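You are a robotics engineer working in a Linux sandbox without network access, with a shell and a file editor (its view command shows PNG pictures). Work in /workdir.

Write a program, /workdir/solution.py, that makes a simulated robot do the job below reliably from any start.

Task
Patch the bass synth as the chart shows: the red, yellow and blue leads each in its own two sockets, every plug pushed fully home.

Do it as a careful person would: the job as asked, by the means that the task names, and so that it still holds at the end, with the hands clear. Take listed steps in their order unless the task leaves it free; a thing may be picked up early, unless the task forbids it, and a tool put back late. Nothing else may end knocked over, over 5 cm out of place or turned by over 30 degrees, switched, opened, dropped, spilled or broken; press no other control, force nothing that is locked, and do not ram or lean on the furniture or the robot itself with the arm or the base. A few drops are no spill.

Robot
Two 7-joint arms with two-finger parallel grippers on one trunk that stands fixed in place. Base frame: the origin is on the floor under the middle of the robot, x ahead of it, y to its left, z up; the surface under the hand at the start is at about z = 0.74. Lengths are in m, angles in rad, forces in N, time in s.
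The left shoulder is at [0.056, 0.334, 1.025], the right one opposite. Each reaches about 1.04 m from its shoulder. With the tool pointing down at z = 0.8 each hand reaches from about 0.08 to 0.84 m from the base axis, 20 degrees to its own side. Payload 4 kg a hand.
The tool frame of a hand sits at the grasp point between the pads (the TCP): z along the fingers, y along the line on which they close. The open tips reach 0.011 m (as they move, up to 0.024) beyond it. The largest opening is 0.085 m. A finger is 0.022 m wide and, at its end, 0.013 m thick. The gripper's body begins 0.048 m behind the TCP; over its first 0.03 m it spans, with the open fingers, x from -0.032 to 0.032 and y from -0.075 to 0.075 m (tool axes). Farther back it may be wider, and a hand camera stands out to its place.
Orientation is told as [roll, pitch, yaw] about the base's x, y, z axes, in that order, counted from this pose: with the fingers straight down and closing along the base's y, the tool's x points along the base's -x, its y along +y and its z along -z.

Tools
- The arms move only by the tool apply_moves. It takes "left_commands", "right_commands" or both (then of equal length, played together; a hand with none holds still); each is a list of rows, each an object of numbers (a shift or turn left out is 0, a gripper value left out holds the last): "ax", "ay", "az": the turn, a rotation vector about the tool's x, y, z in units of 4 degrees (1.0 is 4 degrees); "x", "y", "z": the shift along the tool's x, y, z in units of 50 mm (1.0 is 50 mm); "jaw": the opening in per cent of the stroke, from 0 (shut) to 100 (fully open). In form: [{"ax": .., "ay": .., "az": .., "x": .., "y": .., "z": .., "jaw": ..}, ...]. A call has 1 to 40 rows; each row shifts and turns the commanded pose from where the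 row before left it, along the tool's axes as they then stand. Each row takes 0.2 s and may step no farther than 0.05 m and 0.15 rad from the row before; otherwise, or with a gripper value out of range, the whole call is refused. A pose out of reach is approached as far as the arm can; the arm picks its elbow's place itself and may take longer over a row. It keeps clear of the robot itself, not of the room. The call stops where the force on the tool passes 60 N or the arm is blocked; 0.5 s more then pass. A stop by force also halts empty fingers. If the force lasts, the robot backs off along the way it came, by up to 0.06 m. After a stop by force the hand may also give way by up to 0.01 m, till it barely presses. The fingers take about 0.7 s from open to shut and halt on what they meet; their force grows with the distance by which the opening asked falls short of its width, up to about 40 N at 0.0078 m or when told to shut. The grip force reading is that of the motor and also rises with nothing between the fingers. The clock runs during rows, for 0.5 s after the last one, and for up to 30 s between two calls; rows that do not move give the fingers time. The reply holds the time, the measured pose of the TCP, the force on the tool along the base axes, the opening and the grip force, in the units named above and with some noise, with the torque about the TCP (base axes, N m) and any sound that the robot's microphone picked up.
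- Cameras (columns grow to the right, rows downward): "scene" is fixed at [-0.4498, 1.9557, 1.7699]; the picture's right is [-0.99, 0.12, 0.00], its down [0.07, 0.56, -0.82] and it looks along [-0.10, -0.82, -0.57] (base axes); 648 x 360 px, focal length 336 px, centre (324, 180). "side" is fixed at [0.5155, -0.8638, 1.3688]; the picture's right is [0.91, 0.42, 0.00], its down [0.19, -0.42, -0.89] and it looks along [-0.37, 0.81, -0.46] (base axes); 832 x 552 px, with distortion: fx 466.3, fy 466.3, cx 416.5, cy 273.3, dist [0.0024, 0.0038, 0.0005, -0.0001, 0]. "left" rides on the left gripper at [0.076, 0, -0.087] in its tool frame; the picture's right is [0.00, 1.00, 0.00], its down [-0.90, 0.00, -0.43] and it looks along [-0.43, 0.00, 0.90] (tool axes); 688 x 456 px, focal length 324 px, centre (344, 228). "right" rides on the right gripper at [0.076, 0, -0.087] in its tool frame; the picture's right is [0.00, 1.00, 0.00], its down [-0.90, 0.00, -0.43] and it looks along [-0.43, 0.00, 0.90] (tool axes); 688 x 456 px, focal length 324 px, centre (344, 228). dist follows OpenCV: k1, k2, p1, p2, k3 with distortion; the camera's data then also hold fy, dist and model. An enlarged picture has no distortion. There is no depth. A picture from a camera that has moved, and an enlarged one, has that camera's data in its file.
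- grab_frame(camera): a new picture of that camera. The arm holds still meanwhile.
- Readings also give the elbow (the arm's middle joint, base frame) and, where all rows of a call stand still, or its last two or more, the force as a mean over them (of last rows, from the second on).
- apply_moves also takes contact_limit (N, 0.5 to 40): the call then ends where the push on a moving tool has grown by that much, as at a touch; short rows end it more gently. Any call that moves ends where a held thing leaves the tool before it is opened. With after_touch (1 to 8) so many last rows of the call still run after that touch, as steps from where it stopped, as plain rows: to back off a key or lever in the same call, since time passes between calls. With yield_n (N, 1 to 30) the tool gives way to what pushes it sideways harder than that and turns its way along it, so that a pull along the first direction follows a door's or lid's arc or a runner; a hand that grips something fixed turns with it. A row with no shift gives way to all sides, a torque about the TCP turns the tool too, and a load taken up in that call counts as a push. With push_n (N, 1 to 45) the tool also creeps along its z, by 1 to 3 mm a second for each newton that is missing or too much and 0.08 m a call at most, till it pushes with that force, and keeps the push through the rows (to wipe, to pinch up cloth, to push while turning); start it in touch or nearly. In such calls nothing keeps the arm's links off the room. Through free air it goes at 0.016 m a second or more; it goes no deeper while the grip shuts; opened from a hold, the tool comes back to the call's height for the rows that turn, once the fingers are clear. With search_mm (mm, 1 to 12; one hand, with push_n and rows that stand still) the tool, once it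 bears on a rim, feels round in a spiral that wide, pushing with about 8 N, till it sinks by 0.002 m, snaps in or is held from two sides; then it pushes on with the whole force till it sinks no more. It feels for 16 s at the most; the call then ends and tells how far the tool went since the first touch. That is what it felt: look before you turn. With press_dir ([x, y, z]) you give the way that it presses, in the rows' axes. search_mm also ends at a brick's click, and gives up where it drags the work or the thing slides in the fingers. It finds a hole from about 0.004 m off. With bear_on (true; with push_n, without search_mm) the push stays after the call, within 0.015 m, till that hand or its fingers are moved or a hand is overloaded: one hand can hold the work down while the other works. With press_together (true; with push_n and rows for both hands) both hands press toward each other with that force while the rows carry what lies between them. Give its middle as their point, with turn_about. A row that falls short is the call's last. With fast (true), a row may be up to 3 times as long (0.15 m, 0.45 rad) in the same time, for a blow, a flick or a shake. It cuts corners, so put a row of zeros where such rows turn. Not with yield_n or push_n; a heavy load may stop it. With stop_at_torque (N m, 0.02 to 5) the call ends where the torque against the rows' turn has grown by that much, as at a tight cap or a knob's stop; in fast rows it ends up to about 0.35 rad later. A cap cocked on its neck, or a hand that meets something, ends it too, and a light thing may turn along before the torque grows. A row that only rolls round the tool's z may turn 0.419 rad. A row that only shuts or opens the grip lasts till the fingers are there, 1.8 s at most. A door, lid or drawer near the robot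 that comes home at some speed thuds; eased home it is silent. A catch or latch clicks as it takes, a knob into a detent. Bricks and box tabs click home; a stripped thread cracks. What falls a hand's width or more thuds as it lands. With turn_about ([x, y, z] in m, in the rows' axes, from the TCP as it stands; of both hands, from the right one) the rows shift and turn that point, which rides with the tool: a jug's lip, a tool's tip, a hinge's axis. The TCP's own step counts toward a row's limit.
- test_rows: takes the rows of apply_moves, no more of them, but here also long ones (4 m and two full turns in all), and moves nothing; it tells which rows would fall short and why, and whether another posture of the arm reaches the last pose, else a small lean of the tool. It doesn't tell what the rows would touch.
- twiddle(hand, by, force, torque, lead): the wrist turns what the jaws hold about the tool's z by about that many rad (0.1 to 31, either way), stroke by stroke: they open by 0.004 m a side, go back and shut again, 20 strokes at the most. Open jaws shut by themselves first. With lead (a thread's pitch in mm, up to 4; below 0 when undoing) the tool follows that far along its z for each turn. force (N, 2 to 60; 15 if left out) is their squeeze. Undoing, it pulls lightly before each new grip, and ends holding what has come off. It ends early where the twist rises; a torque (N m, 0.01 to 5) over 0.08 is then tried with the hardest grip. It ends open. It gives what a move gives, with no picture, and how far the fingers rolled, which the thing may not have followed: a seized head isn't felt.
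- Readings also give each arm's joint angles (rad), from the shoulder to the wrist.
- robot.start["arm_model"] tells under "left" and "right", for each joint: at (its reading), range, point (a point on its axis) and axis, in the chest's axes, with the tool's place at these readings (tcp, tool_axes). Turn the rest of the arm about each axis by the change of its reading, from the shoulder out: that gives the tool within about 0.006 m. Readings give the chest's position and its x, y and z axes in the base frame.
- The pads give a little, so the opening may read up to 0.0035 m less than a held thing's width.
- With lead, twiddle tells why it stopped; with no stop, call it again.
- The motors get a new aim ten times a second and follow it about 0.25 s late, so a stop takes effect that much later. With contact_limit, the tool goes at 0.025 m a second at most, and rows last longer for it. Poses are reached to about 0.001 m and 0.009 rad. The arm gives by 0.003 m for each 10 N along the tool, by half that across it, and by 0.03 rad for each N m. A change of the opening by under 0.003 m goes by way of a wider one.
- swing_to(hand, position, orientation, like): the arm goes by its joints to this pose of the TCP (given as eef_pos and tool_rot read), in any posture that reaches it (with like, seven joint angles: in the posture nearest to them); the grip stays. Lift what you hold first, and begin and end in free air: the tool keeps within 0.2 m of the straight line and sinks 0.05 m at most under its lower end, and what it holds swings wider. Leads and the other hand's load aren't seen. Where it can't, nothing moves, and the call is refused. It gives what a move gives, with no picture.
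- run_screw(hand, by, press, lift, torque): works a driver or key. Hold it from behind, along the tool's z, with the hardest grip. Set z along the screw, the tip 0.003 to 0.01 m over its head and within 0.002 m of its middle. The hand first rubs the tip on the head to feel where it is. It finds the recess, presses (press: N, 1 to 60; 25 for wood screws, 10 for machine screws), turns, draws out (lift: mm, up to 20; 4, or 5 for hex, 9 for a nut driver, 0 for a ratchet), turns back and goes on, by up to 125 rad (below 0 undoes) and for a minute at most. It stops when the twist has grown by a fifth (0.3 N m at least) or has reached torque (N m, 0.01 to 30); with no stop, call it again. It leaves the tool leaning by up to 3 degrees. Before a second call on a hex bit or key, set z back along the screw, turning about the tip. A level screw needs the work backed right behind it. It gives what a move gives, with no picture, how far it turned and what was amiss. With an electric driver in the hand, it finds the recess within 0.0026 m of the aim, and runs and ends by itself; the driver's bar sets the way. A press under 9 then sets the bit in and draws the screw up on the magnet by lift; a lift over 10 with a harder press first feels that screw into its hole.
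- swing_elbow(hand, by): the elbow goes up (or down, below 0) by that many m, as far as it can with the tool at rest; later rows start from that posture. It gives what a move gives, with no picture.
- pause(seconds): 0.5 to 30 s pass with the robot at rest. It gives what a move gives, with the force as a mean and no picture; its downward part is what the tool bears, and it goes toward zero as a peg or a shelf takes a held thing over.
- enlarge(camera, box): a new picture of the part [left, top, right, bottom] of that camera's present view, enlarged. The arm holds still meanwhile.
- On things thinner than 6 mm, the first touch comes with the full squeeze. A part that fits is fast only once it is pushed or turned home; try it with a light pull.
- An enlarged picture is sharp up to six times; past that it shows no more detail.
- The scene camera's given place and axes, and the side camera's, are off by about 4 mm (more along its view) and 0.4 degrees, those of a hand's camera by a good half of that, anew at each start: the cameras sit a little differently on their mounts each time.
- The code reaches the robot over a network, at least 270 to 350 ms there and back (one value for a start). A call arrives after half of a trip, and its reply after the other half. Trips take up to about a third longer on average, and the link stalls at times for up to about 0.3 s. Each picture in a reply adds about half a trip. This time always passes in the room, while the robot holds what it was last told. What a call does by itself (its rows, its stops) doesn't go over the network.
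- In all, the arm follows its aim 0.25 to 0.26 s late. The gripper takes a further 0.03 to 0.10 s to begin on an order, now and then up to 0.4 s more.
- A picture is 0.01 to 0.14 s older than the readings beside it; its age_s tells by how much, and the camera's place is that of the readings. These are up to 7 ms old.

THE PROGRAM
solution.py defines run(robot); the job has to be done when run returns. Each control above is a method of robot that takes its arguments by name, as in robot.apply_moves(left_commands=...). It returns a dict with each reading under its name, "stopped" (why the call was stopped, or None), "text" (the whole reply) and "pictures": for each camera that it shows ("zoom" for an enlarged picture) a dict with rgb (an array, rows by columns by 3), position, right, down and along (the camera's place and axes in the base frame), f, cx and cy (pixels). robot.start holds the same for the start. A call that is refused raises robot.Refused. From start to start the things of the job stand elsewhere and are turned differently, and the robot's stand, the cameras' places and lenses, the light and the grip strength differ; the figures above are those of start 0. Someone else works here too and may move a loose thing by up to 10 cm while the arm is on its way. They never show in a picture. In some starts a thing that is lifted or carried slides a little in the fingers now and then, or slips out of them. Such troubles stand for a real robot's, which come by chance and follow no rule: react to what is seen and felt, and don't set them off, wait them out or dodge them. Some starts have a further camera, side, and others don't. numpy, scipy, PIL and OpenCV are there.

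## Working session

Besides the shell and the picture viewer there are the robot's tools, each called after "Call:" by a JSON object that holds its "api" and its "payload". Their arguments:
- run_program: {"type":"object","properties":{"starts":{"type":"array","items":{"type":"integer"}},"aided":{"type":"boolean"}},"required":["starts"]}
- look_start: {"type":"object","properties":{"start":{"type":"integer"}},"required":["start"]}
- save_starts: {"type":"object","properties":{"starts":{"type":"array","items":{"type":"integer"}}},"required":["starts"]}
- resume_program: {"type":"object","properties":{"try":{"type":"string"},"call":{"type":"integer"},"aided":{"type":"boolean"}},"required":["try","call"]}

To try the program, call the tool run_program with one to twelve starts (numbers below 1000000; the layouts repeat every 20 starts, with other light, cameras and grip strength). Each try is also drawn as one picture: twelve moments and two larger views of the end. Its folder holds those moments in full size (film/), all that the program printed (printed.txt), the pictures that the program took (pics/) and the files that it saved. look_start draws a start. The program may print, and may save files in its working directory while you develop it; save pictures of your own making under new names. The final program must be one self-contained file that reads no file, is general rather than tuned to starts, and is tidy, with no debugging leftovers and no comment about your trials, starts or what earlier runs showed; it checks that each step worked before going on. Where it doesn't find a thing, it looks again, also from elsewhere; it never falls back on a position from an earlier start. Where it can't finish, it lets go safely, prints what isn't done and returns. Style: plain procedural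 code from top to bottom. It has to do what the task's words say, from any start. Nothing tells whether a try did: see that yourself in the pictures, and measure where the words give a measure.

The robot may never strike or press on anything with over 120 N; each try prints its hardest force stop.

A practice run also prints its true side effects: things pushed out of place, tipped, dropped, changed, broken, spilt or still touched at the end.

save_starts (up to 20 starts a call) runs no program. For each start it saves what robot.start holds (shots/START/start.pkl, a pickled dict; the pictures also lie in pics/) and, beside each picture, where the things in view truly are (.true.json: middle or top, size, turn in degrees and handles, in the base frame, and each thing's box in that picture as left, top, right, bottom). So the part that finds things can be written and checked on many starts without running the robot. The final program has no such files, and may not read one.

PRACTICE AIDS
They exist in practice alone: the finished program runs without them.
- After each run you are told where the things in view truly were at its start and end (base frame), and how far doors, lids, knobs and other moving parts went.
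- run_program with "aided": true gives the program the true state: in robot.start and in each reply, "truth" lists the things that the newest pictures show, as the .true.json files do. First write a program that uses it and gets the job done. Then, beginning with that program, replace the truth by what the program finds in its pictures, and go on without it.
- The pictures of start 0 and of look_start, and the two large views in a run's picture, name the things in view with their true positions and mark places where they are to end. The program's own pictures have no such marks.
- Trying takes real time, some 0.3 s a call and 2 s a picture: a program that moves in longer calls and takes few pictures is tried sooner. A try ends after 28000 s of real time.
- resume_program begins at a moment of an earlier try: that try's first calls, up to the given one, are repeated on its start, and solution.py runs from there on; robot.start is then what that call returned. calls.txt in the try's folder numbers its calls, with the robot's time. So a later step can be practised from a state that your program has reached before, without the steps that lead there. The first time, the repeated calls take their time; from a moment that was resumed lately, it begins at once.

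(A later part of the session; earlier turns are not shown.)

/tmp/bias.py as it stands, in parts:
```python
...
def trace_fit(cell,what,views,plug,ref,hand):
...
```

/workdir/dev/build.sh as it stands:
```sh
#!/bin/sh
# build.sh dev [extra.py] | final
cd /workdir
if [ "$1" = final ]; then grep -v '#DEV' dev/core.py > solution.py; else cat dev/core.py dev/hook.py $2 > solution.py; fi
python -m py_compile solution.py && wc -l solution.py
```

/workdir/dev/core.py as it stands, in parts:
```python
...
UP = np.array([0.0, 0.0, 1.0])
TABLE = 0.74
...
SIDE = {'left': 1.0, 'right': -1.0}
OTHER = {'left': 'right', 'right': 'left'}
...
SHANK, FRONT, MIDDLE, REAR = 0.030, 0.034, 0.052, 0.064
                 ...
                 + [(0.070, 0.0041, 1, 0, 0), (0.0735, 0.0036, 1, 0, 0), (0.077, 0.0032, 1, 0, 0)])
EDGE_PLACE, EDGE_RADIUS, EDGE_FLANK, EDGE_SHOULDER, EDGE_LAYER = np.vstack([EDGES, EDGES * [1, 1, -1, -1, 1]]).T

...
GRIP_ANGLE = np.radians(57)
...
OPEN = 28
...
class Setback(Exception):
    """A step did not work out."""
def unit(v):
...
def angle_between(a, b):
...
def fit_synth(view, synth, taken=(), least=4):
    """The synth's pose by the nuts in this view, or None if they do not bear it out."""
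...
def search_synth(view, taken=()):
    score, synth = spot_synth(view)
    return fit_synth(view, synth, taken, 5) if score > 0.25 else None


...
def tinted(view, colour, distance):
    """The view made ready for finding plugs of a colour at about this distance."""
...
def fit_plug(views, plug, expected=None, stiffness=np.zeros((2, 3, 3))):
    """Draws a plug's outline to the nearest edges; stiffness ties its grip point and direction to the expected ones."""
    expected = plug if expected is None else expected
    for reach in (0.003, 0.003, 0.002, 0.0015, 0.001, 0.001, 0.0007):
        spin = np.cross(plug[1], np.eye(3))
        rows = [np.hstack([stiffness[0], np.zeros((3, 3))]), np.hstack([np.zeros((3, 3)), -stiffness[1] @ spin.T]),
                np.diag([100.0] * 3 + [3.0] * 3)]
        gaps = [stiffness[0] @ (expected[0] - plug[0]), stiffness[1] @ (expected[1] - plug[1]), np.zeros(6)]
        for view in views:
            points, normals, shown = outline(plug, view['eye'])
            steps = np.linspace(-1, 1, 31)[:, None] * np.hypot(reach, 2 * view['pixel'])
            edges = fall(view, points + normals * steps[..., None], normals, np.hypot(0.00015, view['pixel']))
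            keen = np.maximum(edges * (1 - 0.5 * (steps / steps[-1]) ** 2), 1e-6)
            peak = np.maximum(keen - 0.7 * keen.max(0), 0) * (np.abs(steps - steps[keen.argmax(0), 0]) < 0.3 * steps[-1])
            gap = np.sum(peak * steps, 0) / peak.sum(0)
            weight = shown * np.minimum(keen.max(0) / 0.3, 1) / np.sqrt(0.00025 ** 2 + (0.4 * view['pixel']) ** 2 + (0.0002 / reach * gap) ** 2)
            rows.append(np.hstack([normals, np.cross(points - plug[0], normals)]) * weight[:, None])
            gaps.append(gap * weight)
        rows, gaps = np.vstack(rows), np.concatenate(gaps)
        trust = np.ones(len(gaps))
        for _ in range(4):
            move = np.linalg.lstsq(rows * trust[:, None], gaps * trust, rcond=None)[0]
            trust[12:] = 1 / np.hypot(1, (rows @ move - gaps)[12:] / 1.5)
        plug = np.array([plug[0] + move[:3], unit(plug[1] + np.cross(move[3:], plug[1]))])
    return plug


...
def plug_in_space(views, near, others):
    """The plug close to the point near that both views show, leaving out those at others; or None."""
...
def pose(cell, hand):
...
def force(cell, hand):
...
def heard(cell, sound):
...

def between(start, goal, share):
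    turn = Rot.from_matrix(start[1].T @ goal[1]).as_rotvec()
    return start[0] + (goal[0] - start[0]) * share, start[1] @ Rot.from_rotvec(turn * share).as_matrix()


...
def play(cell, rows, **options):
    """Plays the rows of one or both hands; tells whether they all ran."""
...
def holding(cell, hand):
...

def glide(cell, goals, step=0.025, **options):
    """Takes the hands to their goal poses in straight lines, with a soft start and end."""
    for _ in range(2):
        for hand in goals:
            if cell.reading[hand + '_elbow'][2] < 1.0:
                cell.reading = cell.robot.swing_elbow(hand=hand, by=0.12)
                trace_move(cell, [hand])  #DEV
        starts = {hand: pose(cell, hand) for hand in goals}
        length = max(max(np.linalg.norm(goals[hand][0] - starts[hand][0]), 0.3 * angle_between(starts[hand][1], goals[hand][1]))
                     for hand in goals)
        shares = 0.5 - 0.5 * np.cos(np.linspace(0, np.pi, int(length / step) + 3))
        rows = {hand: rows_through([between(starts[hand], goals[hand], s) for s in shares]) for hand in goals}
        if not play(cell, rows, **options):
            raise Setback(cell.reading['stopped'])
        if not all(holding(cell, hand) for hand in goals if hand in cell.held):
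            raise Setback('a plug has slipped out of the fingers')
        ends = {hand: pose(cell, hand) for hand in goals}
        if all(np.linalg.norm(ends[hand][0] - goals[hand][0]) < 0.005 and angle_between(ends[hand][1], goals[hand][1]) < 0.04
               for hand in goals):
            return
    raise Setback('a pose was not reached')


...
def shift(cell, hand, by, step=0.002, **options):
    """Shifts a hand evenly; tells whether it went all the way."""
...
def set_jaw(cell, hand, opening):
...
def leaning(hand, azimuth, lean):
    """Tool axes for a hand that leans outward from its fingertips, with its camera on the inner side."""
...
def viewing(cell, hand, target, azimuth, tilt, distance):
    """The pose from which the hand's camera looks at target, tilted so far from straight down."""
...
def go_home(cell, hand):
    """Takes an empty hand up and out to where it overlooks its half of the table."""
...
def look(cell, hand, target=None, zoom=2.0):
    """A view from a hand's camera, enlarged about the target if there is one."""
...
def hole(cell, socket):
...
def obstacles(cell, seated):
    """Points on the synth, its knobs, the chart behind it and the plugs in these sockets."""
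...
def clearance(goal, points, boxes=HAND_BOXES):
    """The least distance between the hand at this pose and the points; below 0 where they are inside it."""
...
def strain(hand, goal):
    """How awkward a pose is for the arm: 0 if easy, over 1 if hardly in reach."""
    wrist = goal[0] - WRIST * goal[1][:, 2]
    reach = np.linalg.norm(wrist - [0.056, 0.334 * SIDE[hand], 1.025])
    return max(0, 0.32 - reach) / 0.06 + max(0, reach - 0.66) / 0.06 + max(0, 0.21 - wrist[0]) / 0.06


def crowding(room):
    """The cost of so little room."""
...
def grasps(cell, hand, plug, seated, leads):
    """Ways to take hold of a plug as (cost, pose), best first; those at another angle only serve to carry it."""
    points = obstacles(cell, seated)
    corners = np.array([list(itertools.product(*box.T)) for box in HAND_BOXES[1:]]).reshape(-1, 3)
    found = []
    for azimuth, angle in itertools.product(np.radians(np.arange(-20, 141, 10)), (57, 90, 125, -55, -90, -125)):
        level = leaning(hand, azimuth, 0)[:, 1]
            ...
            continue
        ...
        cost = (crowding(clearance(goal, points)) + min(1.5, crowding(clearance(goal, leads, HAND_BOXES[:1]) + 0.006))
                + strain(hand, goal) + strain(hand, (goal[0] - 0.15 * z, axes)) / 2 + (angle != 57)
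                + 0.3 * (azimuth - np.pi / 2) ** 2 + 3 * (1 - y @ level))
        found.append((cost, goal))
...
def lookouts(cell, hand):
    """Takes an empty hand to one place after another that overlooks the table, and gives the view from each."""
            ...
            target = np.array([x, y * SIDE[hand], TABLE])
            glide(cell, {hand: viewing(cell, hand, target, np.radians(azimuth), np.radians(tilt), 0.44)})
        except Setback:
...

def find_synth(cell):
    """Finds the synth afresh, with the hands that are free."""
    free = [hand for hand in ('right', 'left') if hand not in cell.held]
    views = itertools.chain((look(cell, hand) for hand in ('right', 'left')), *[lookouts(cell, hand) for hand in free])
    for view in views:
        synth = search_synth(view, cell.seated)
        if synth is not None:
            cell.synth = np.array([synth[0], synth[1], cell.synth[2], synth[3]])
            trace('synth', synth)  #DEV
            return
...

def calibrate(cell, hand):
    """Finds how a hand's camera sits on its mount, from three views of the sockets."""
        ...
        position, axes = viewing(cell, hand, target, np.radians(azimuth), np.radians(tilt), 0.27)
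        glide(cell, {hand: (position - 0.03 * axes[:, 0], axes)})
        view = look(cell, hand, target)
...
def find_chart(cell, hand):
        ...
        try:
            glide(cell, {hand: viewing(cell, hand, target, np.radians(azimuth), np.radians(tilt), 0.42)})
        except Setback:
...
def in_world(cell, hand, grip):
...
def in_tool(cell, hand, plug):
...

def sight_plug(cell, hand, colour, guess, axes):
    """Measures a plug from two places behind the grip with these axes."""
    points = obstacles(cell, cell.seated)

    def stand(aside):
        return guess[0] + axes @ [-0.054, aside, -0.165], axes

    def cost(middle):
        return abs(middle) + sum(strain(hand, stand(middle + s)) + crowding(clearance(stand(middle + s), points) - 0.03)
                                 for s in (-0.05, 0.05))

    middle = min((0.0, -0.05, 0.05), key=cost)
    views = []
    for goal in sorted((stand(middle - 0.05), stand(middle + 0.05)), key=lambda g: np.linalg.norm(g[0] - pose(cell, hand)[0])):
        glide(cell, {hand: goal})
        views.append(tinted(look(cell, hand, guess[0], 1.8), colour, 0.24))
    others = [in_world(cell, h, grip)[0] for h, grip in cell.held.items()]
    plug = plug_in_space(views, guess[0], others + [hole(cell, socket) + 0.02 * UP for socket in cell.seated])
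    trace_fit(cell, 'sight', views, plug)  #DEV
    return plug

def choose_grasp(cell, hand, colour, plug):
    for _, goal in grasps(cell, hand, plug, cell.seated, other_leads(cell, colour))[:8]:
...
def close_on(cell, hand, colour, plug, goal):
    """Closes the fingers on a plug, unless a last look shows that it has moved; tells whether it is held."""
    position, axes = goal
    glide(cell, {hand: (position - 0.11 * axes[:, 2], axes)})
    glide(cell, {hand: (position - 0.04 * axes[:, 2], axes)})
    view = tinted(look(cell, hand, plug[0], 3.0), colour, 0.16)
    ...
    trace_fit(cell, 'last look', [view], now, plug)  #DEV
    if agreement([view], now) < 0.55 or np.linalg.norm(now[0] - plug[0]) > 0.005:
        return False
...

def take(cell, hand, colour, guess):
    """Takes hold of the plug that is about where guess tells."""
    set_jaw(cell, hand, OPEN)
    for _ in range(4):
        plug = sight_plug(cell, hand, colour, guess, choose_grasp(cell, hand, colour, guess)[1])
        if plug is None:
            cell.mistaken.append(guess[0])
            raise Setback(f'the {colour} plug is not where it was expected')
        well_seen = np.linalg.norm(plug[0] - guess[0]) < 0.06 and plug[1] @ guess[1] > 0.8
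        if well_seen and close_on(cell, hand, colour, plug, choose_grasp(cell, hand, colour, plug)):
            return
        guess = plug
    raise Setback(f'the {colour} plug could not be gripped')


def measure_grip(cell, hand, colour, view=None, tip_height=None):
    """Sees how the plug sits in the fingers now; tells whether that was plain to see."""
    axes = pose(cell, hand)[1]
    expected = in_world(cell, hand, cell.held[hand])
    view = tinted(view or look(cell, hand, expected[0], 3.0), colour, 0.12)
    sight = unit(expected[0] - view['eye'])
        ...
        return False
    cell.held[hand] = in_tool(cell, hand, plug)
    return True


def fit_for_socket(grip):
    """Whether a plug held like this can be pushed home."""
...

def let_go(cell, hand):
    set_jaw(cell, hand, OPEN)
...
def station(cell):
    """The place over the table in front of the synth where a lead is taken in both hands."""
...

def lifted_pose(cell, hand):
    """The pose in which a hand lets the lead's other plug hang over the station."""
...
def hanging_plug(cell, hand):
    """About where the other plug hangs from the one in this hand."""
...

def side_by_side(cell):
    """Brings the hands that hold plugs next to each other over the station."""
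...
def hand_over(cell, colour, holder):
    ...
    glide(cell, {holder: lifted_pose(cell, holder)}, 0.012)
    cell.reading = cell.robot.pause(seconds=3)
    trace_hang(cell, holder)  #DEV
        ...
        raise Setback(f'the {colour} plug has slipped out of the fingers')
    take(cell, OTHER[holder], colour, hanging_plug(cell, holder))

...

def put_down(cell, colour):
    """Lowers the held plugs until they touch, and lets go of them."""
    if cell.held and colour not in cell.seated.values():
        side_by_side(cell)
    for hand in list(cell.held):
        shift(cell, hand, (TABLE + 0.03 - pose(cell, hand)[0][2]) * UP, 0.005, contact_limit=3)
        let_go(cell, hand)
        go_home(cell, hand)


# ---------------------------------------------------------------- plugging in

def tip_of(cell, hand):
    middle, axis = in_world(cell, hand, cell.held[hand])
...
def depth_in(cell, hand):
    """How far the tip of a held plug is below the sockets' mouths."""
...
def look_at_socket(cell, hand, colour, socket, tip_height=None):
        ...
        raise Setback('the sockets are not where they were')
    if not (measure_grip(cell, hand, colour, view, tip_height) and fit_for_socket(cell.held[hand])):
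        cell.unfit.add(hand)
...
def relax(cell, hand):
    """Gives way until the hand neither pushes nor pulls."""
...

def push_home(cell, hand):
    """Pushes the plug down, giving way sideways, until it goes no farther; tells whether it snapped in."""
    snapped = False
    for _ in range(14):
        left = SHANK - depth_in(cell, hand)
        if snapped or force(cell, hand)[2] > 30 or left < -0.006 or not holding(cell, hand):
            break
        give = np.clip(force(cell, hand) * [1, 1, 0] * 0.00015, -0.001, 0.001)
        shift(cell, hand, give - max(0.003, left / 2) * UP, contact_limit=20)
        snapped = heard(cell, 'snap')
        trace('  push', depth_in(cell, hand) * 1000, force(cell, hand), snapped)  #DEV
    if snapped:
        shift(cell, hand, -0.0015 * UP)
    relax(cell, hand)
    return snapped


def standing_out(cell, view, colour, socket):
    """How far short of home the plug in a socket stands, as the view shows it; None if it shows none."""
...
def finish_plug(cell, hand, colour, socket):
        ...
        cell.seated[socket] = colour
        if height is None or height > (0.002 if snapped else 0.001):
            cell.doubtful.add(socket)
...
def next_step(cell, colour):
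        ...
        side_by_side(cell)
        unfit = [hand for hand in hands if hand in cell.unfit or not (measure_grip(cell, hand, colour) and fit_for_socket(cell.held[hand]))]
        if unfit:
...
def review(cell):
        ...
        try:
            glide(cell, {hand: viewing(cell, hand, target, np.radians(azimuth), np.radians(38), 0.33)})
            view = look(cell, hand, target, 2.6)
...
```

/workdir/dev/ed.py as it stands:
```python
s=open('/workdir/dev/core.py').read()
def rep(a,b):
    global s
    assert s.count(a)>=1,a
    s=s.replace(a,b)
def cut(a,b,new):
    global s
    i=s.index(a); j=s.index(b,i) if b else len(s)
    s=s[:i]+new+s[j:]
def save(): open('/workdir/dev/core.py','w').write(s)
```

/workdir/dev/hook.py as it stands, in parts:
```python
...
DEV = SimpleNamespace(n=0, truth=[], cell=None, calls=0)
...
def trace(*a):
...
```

```bash
cd /workdir && python - <<'EOF'
exec(open('dev/ed.py').read())
rep("gap = np.sum(peak * steps, 0) / peak.sum(0)","gap = np.sum(peak * steps, 0) / peak.sum(0) - BLEED * view['pixel']")
rep("""EDGE_PLACE, EDGE_RADIUS,""","""BLEED = 0.17  # Blur carries a colour this share of a pixel beyond its edge.
EDGE_PLACE, EDGE_RADIUS,""")
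rep("def glide(cell, goals, step=0.025, **options):","def glide(cell, goals, step=0.025, slack=0.005):")
rep("if not play(cell, rows, **options):\n            raise Setback(cell.reading['stopped'])","if not play(cell, rows):\n            raise Setback(cell.reading['stopped'])")
rep("""        if all(np.linalg.norm(ends[hand][0] - goals[hand][0]) < 0.005 and angle_between(ends[hand][1], goals[hand][1]) < 0.04
               for hand in goals):""","""        if all(distance(ends[hand], goals[hand]) < slack for hand in goals):""")
rep("""        length = max(max(np.linalg.norm(goals[hand][0] - starts[hand][0]), 0.3 * angle_between(starts[hand][1], goals[hand][1]))
                     for hand in goals)""","""        length = max(distance(starts[hand], goals[hand], 0.3) for hand in goals)""")
rep("""def between(start, goal, share):""","""def distance(start, goal, lever=0.12):
    \"\"\"How far apart two poses are, with a turn counted at this lever.\"\"\"
    return max(np.linalg.norm(start[0] - goal[0]), lever * angle_between(start[1], goal[1]))


def between(start, goal, share):""")
rep("""    for _ in range(4):
        position, axes = pose(cell, hand)
        if np.linalg.norm(position - goal[0]) < 0.0004 and angle_between(axes, goal[1]) < 0.004:
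            return
        glide(cell, {hand: goal})""","""    for _ in range(4):
        if distance(pose(cell, hand), goal) > 0.0007:
            glide(cell, {hand: goal})""")
rep("    return max(0, 0.32 - reach) / 0.06 + max","    return max(0, 0.32 - reach) / 0.06 + 4 * (reach < 0.25) + max")
rep("(angle != 57)\n","0.002 * abs(angle - 57) + (angle != 57)\n")
rep("+ 0.3 * (azimuth - np.pi / 2) ** 2 + 3 * (1 - y @ level))","+ 0.3 * (azimuth - np.pi / 2) ** 2 + 3 * (1 - y @ level) + 20 * max(0, abs(plug[0, 1] - cell.synth[1]) - 0.3))")
rep("glide(cell, {hand: viewing(cell, hand, target, np.radians(azimuth), np.radians(tilt), 0.44)})","glide(cell, {hand: viewing(cell, hand, target, np.radians(azimuth), np.radians(tilt), 0.44)}, slack=0.04)")
rep("glide(cell, {hand: (position - 0.03 * axes[:, 0], axes)})","glide(cell, {hand: (position - 0.03 * axes[:, 0], axes)}, slack=0.04)")
rep("glide(cell, {hand: viewing(cell, hand, target, np.radians(azimuth), np.radians(tilt), 0.42)})","glide(cell, {hand: viewing(cell, hand, target, np.radians(azimuth), np.radians(tilt), 0.42)}, slack=0.04)")
rep("glide(cell, {hand: viewing(cell, hand, target, np.radians(azimuth), np.radians(38), 0.33)})","glide(cell, {hand: viewing(cell, hand, target, np.radians(azimuth), np.radians(38), 0.33)}, slack=0.04)")
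rep("    return fit_synth(view, synth, taken, 5) if score > 0.25 else None","    return fit_synth(view, synth, taken, 4 if taken else 5) if score > 0.25 else None")
cut("def find_synth(","def calibrate(",'''def note_synth(cell, view):
    """Takes the synth's pose from a view if it has moved; tells whether the view shows it."""
    if fit_synth(view, cell.synth, cell.seated, 4) is not None:
        return True
    synth = search_synth(view, cell.seated)
    if synth is not None:
        trace('synth', synth, (synth - cell.synth) * 1000)  #DEV
        cell.synth = np.array([synth[0], synth[1], cell.synth[2], synth[3]])
    return synth is not None


def find_synth(cell):
    """Looks for the synth from where the hands are, then from elsewhere with those that are free."""
    free = [hand for hand in ('right', 'left') if hand not in cell.held]
    views = itertools.chain((look(cell, hand) for hand in ('right', 'left')), *[lookouts(cell, hand) for hand in free])
    found = any(note_synth(cell, view) for view in views)
    for hand in free:
        go_home(cell, hand)
    return found


''')
rep("""            synth = search_synth(view, cell.seated)
            if synth is not None and np.linalg.norm(synth[:2] - cell.synth[:2]) > 0.005:
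                cell.synth = np.array([synth[0], synth[1], cell.synth[2], synth[3]])
""","""            note_synth(cell, view)
""")
rep("""    find_synth(cell)
    for hand in ('right', 'left'):
        calibrate""","""    if not find_synth(cell):
        raise Setback('the synth was not found')
    for hand in ('right', 'left'):
        calibrate""")
cut("def sight_plug(","def choose_grasp(",'''def sight_plug(cell, hand, colour, guess, axes):
    """Measures a plug from two places behind the grip with these axes."""
    points = obstacles(cell, cell.seated)
    stands = []
    for aside, up in itertools.product((-0.1, -0.05, 0, 0.05, 0.1), (0, 0.06)):
        goal = (guess[0] + axes @ [up - 0.054, aside, -0.165], axes)
        stands.append((20 * aside ** 2 + 3 * up + strain(hand, goal) + crowding(clearance(goal, points) - 0.025), goal))
    pairs = [(a[0] + b[0], a[1], b[1]) for a, b in itertools.combinations(stands, 2) if distance(a[1], b[1]) > 0.075]
    views = []
    for goal in sorted(min(pairs, key=lambda pair: pair[0])[1:], key=lambda goal: distance(goal, pose(cell, hand))):
        glide(cell, {hand: goal}, slack=0.03)
        views.append(tinted(look(cell, hand, guess[0], 1.8), colour, 0.24))
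    others = [in_world(cell, h, grip)[0] for h, grip in cell.held.items()]
    plug = plug_in_space(views, guess[0], others + [hole(cell, socket) + 0.02 * UP for socket in cell.seated])
    trace_fit(cell, 'sight', views, plug, guess)  #DEV
    return plug


''')
rep("    glide(cell, {hand: (position - 0.11 * axes[:, 2], axes)})\n","    glide(cell, {hand: (position - 0.11 * axes[:, 2], axes)}, slack=0.02)\n")
rep("np.linalg.norm(now[0] - plug[0]) > 0.005:","np.linalg.norm(now[0] - plug[0]) > 0.003:")
cut("def take(","def measure_grip(",'''def take(cell, hand, colour, guess):
    """Takes hold of the plug that is about where guess tells."""
    set_jaw(cell, hand, OPEN)
    misses = 0
    for _ in range(5):
        plug = sight_plug(cell, hand, colour, guess, choose_grasp(cell, hand, colour, guess)[1])
        if plug is None:
            misses += 1
            if misses == 2:
                break
            continue
        well_seen = np.linalg.norm(plug[0] - guess[0]) < 0.06 and plug[1] @ guess[1] > 0.8
        if well_seen and close_on(cell, hand, colour, plug, choose_grasp(cell, hand, colour, plug)):
            return
        guess = plug
    cell.mistaken.append(guess[0])
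    raise Setback(f'the {colour} plug could not be taken')


''')
rep("""    axes = pose(cell, hand)[1]
    expected = in_world(cell, hand, cell.held[hand])""","""    if not fit_for_socket(cell.held[hand]):
        return False
    axes = pose(cell, hand)[1]
    expected = in_world(cell, hand, cell.held[hand])""")
rep('"""Sees how the plug sits in the fingers now; tells whether that was plain to see."""','"""Sees how the plug sits in the fingers now; tells whether it can be pushed home like that."""')
rep("""    cell.held[hand] = in_tool(cell, hand, plug)
    return True
""","""    cell.held[hand] = in_tool(cell, hand, plug)
    return fit_for_socket(cell.held[hand])
""")
cut("def fit_for_socket(","def let_go(","")
rep("def measure_grip(",'''def grip_angle(grip):
    return np.arctan2(-grip[1, 0], grip[1, 2])


def fit_for_socket(grip):
    """Whether a plug held like this lies well between the pads and goes home before the fingers meet the panel."""
    finger_low = (np.array([-0.011, 0, 0.024]) - grip[0]) @ grip[1]
    return (abs(grip_angle(grip) - GRIP_ANGLE) < np.radians(8) and finger_low < MIDDLE - SHANK - 0.001
            and abs(grip[0, 0]) < 0.007 and 0.006 < grip[0, 2] < 0.028)


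def measure_grip(''')
rep("if not (measure_grip(cell, hand, colour, view, tip_height) and fit_for_socket(cell.held[hand])):","if not measure_grip(cell, hand, colour, view, tip_height):")
rep("if hand in cell.unfit or not (measure_grip(cell, hand, colour) and fit_for_socket(cell.held[hand]))]","if hand in cell.unfit or not measure_grip(cell, hand, colour)]")
cut("def lifted_pose(","def side_by_side(",'''def carrying(hand, grip, slant):
    """Tool axes with which a held plug's tip points about so far outward from straight down."""
    return leaning(hand, np.pi / 2, np.clip(grip_angle(grip) - slant, -0.5, 0.6))


def hanging_from(plug):
    """About where the other plug of a lead hangs from this one."""
    return np.array([plug[0] - 0.085 * unit(plug[1] * [1, 1, 0]) - (0.29 + 0.09 * plug[1, 2]) * UP, -UP])


def lifted_pose(cell, hand):
    """The pose in which a hand lets the lead's other plug hang over the station."""
    axes = carrying(hand, cell.held[hand], np.radians(45))
    below = hanging_from(cell.held[hand] @ axes.T)[0]
    return station(cell) + [0, 0.13 * SIDE[hand], 0.125 - below[2]], axes


''')
rep("take(cell, OTHER[holder], colour, hanging_plug(cell, holder))","take(cell, OTHER[holder], colour, hanging_from(in_world(cell, holder, cell.held[holder])))")
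rep("cell.robot.pause(seconds=3)","cell.robot.pause(seconds=5)")
cut("def put_down(","# ---------------------------------------------------------------- plugging in",'''def put_down(cell, colour):
    """Lowers the held plugs until they touch, and lets go of them."""
    if cell.held and colour not in cell.seated.values():
        side_by_side(cell)
        glide(cell, {hand: (station(cell) + [-0.02, 0.13 * SIDE[hand], 0.08], carrying(hand, grip, np.pi / 2))
                     for hand, grip in cell.held.items()}, 0.015, 0.03)
    for hand in list(cell.held):
        shift(cell, hand, (TABLE + 0.028 - pose(cell, hand)[0][2]) * UP, 0.005, contact_limit=3)
        let_go(cell, hand)
        go_home(cell, hand)


''')
cut("def push_home(","def standing_out(",'''def push_home(cell, hand):
    """Pushes the plug down, giving way sideways, until it goes no farther; tells whether it snapped in."""
    snapped = False
    for _ in range(16):
        left = SHANK - depth_in(cell, hand)
        if force(cell, hand)[2] > (17 if snapped else 30) or left < -0.008 or not holding(cell, hand):
            break
        give = np.clip(force(cell, hand) * [1, 1, 0] * 0.00015, -0.001, 0.001)
        shift(cell, hand, give - (0.002 if snapped else max(0.003, left / 2)) * UP, contact_limit=20)
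        snapped = snapped or heard(cell, 'snap')
        trace('  push', depth_in(cell, hand) * 1000, force(cell, hand), snapped)  #DEV
    relax(cell, hand)
    return snapped


''')
rep("height > (0.002 if snapped else 0.001)","height > (0.0015 if snapped else 0.001)")
save()
EOF
python /tmp/bias.py; sh dev/build.sh dev; grep -n "hanging_plug" dev/*.py
```

```text
('blue', 'look_at_socket') 32 -0.62 0.63
('blue', 'measure_grip') 21 -0.05 0.54
('red', 'look_at_socket') 37 0.23 0.92
('red', 'measure_grip') 18 0.26 0.66
('yellow', 'look_at_socket') 36 0.07 0.79
('yellow', 'measure_grip') 18 0.25 0.58
1359 solution.py
dev/core_v1.py:873:def hanging_plug(cell, hand):
dev/core_v1.py:894:    take(cell, OTHER[holder], colour, hanging_plug(cell, holder))
dev/core_v2.py:899:def hanging_plug(cell, hand):
dev/core_v2.py:921:    take(cell, OTHER[holder], colour, hanging_plug(cell, holder))
```

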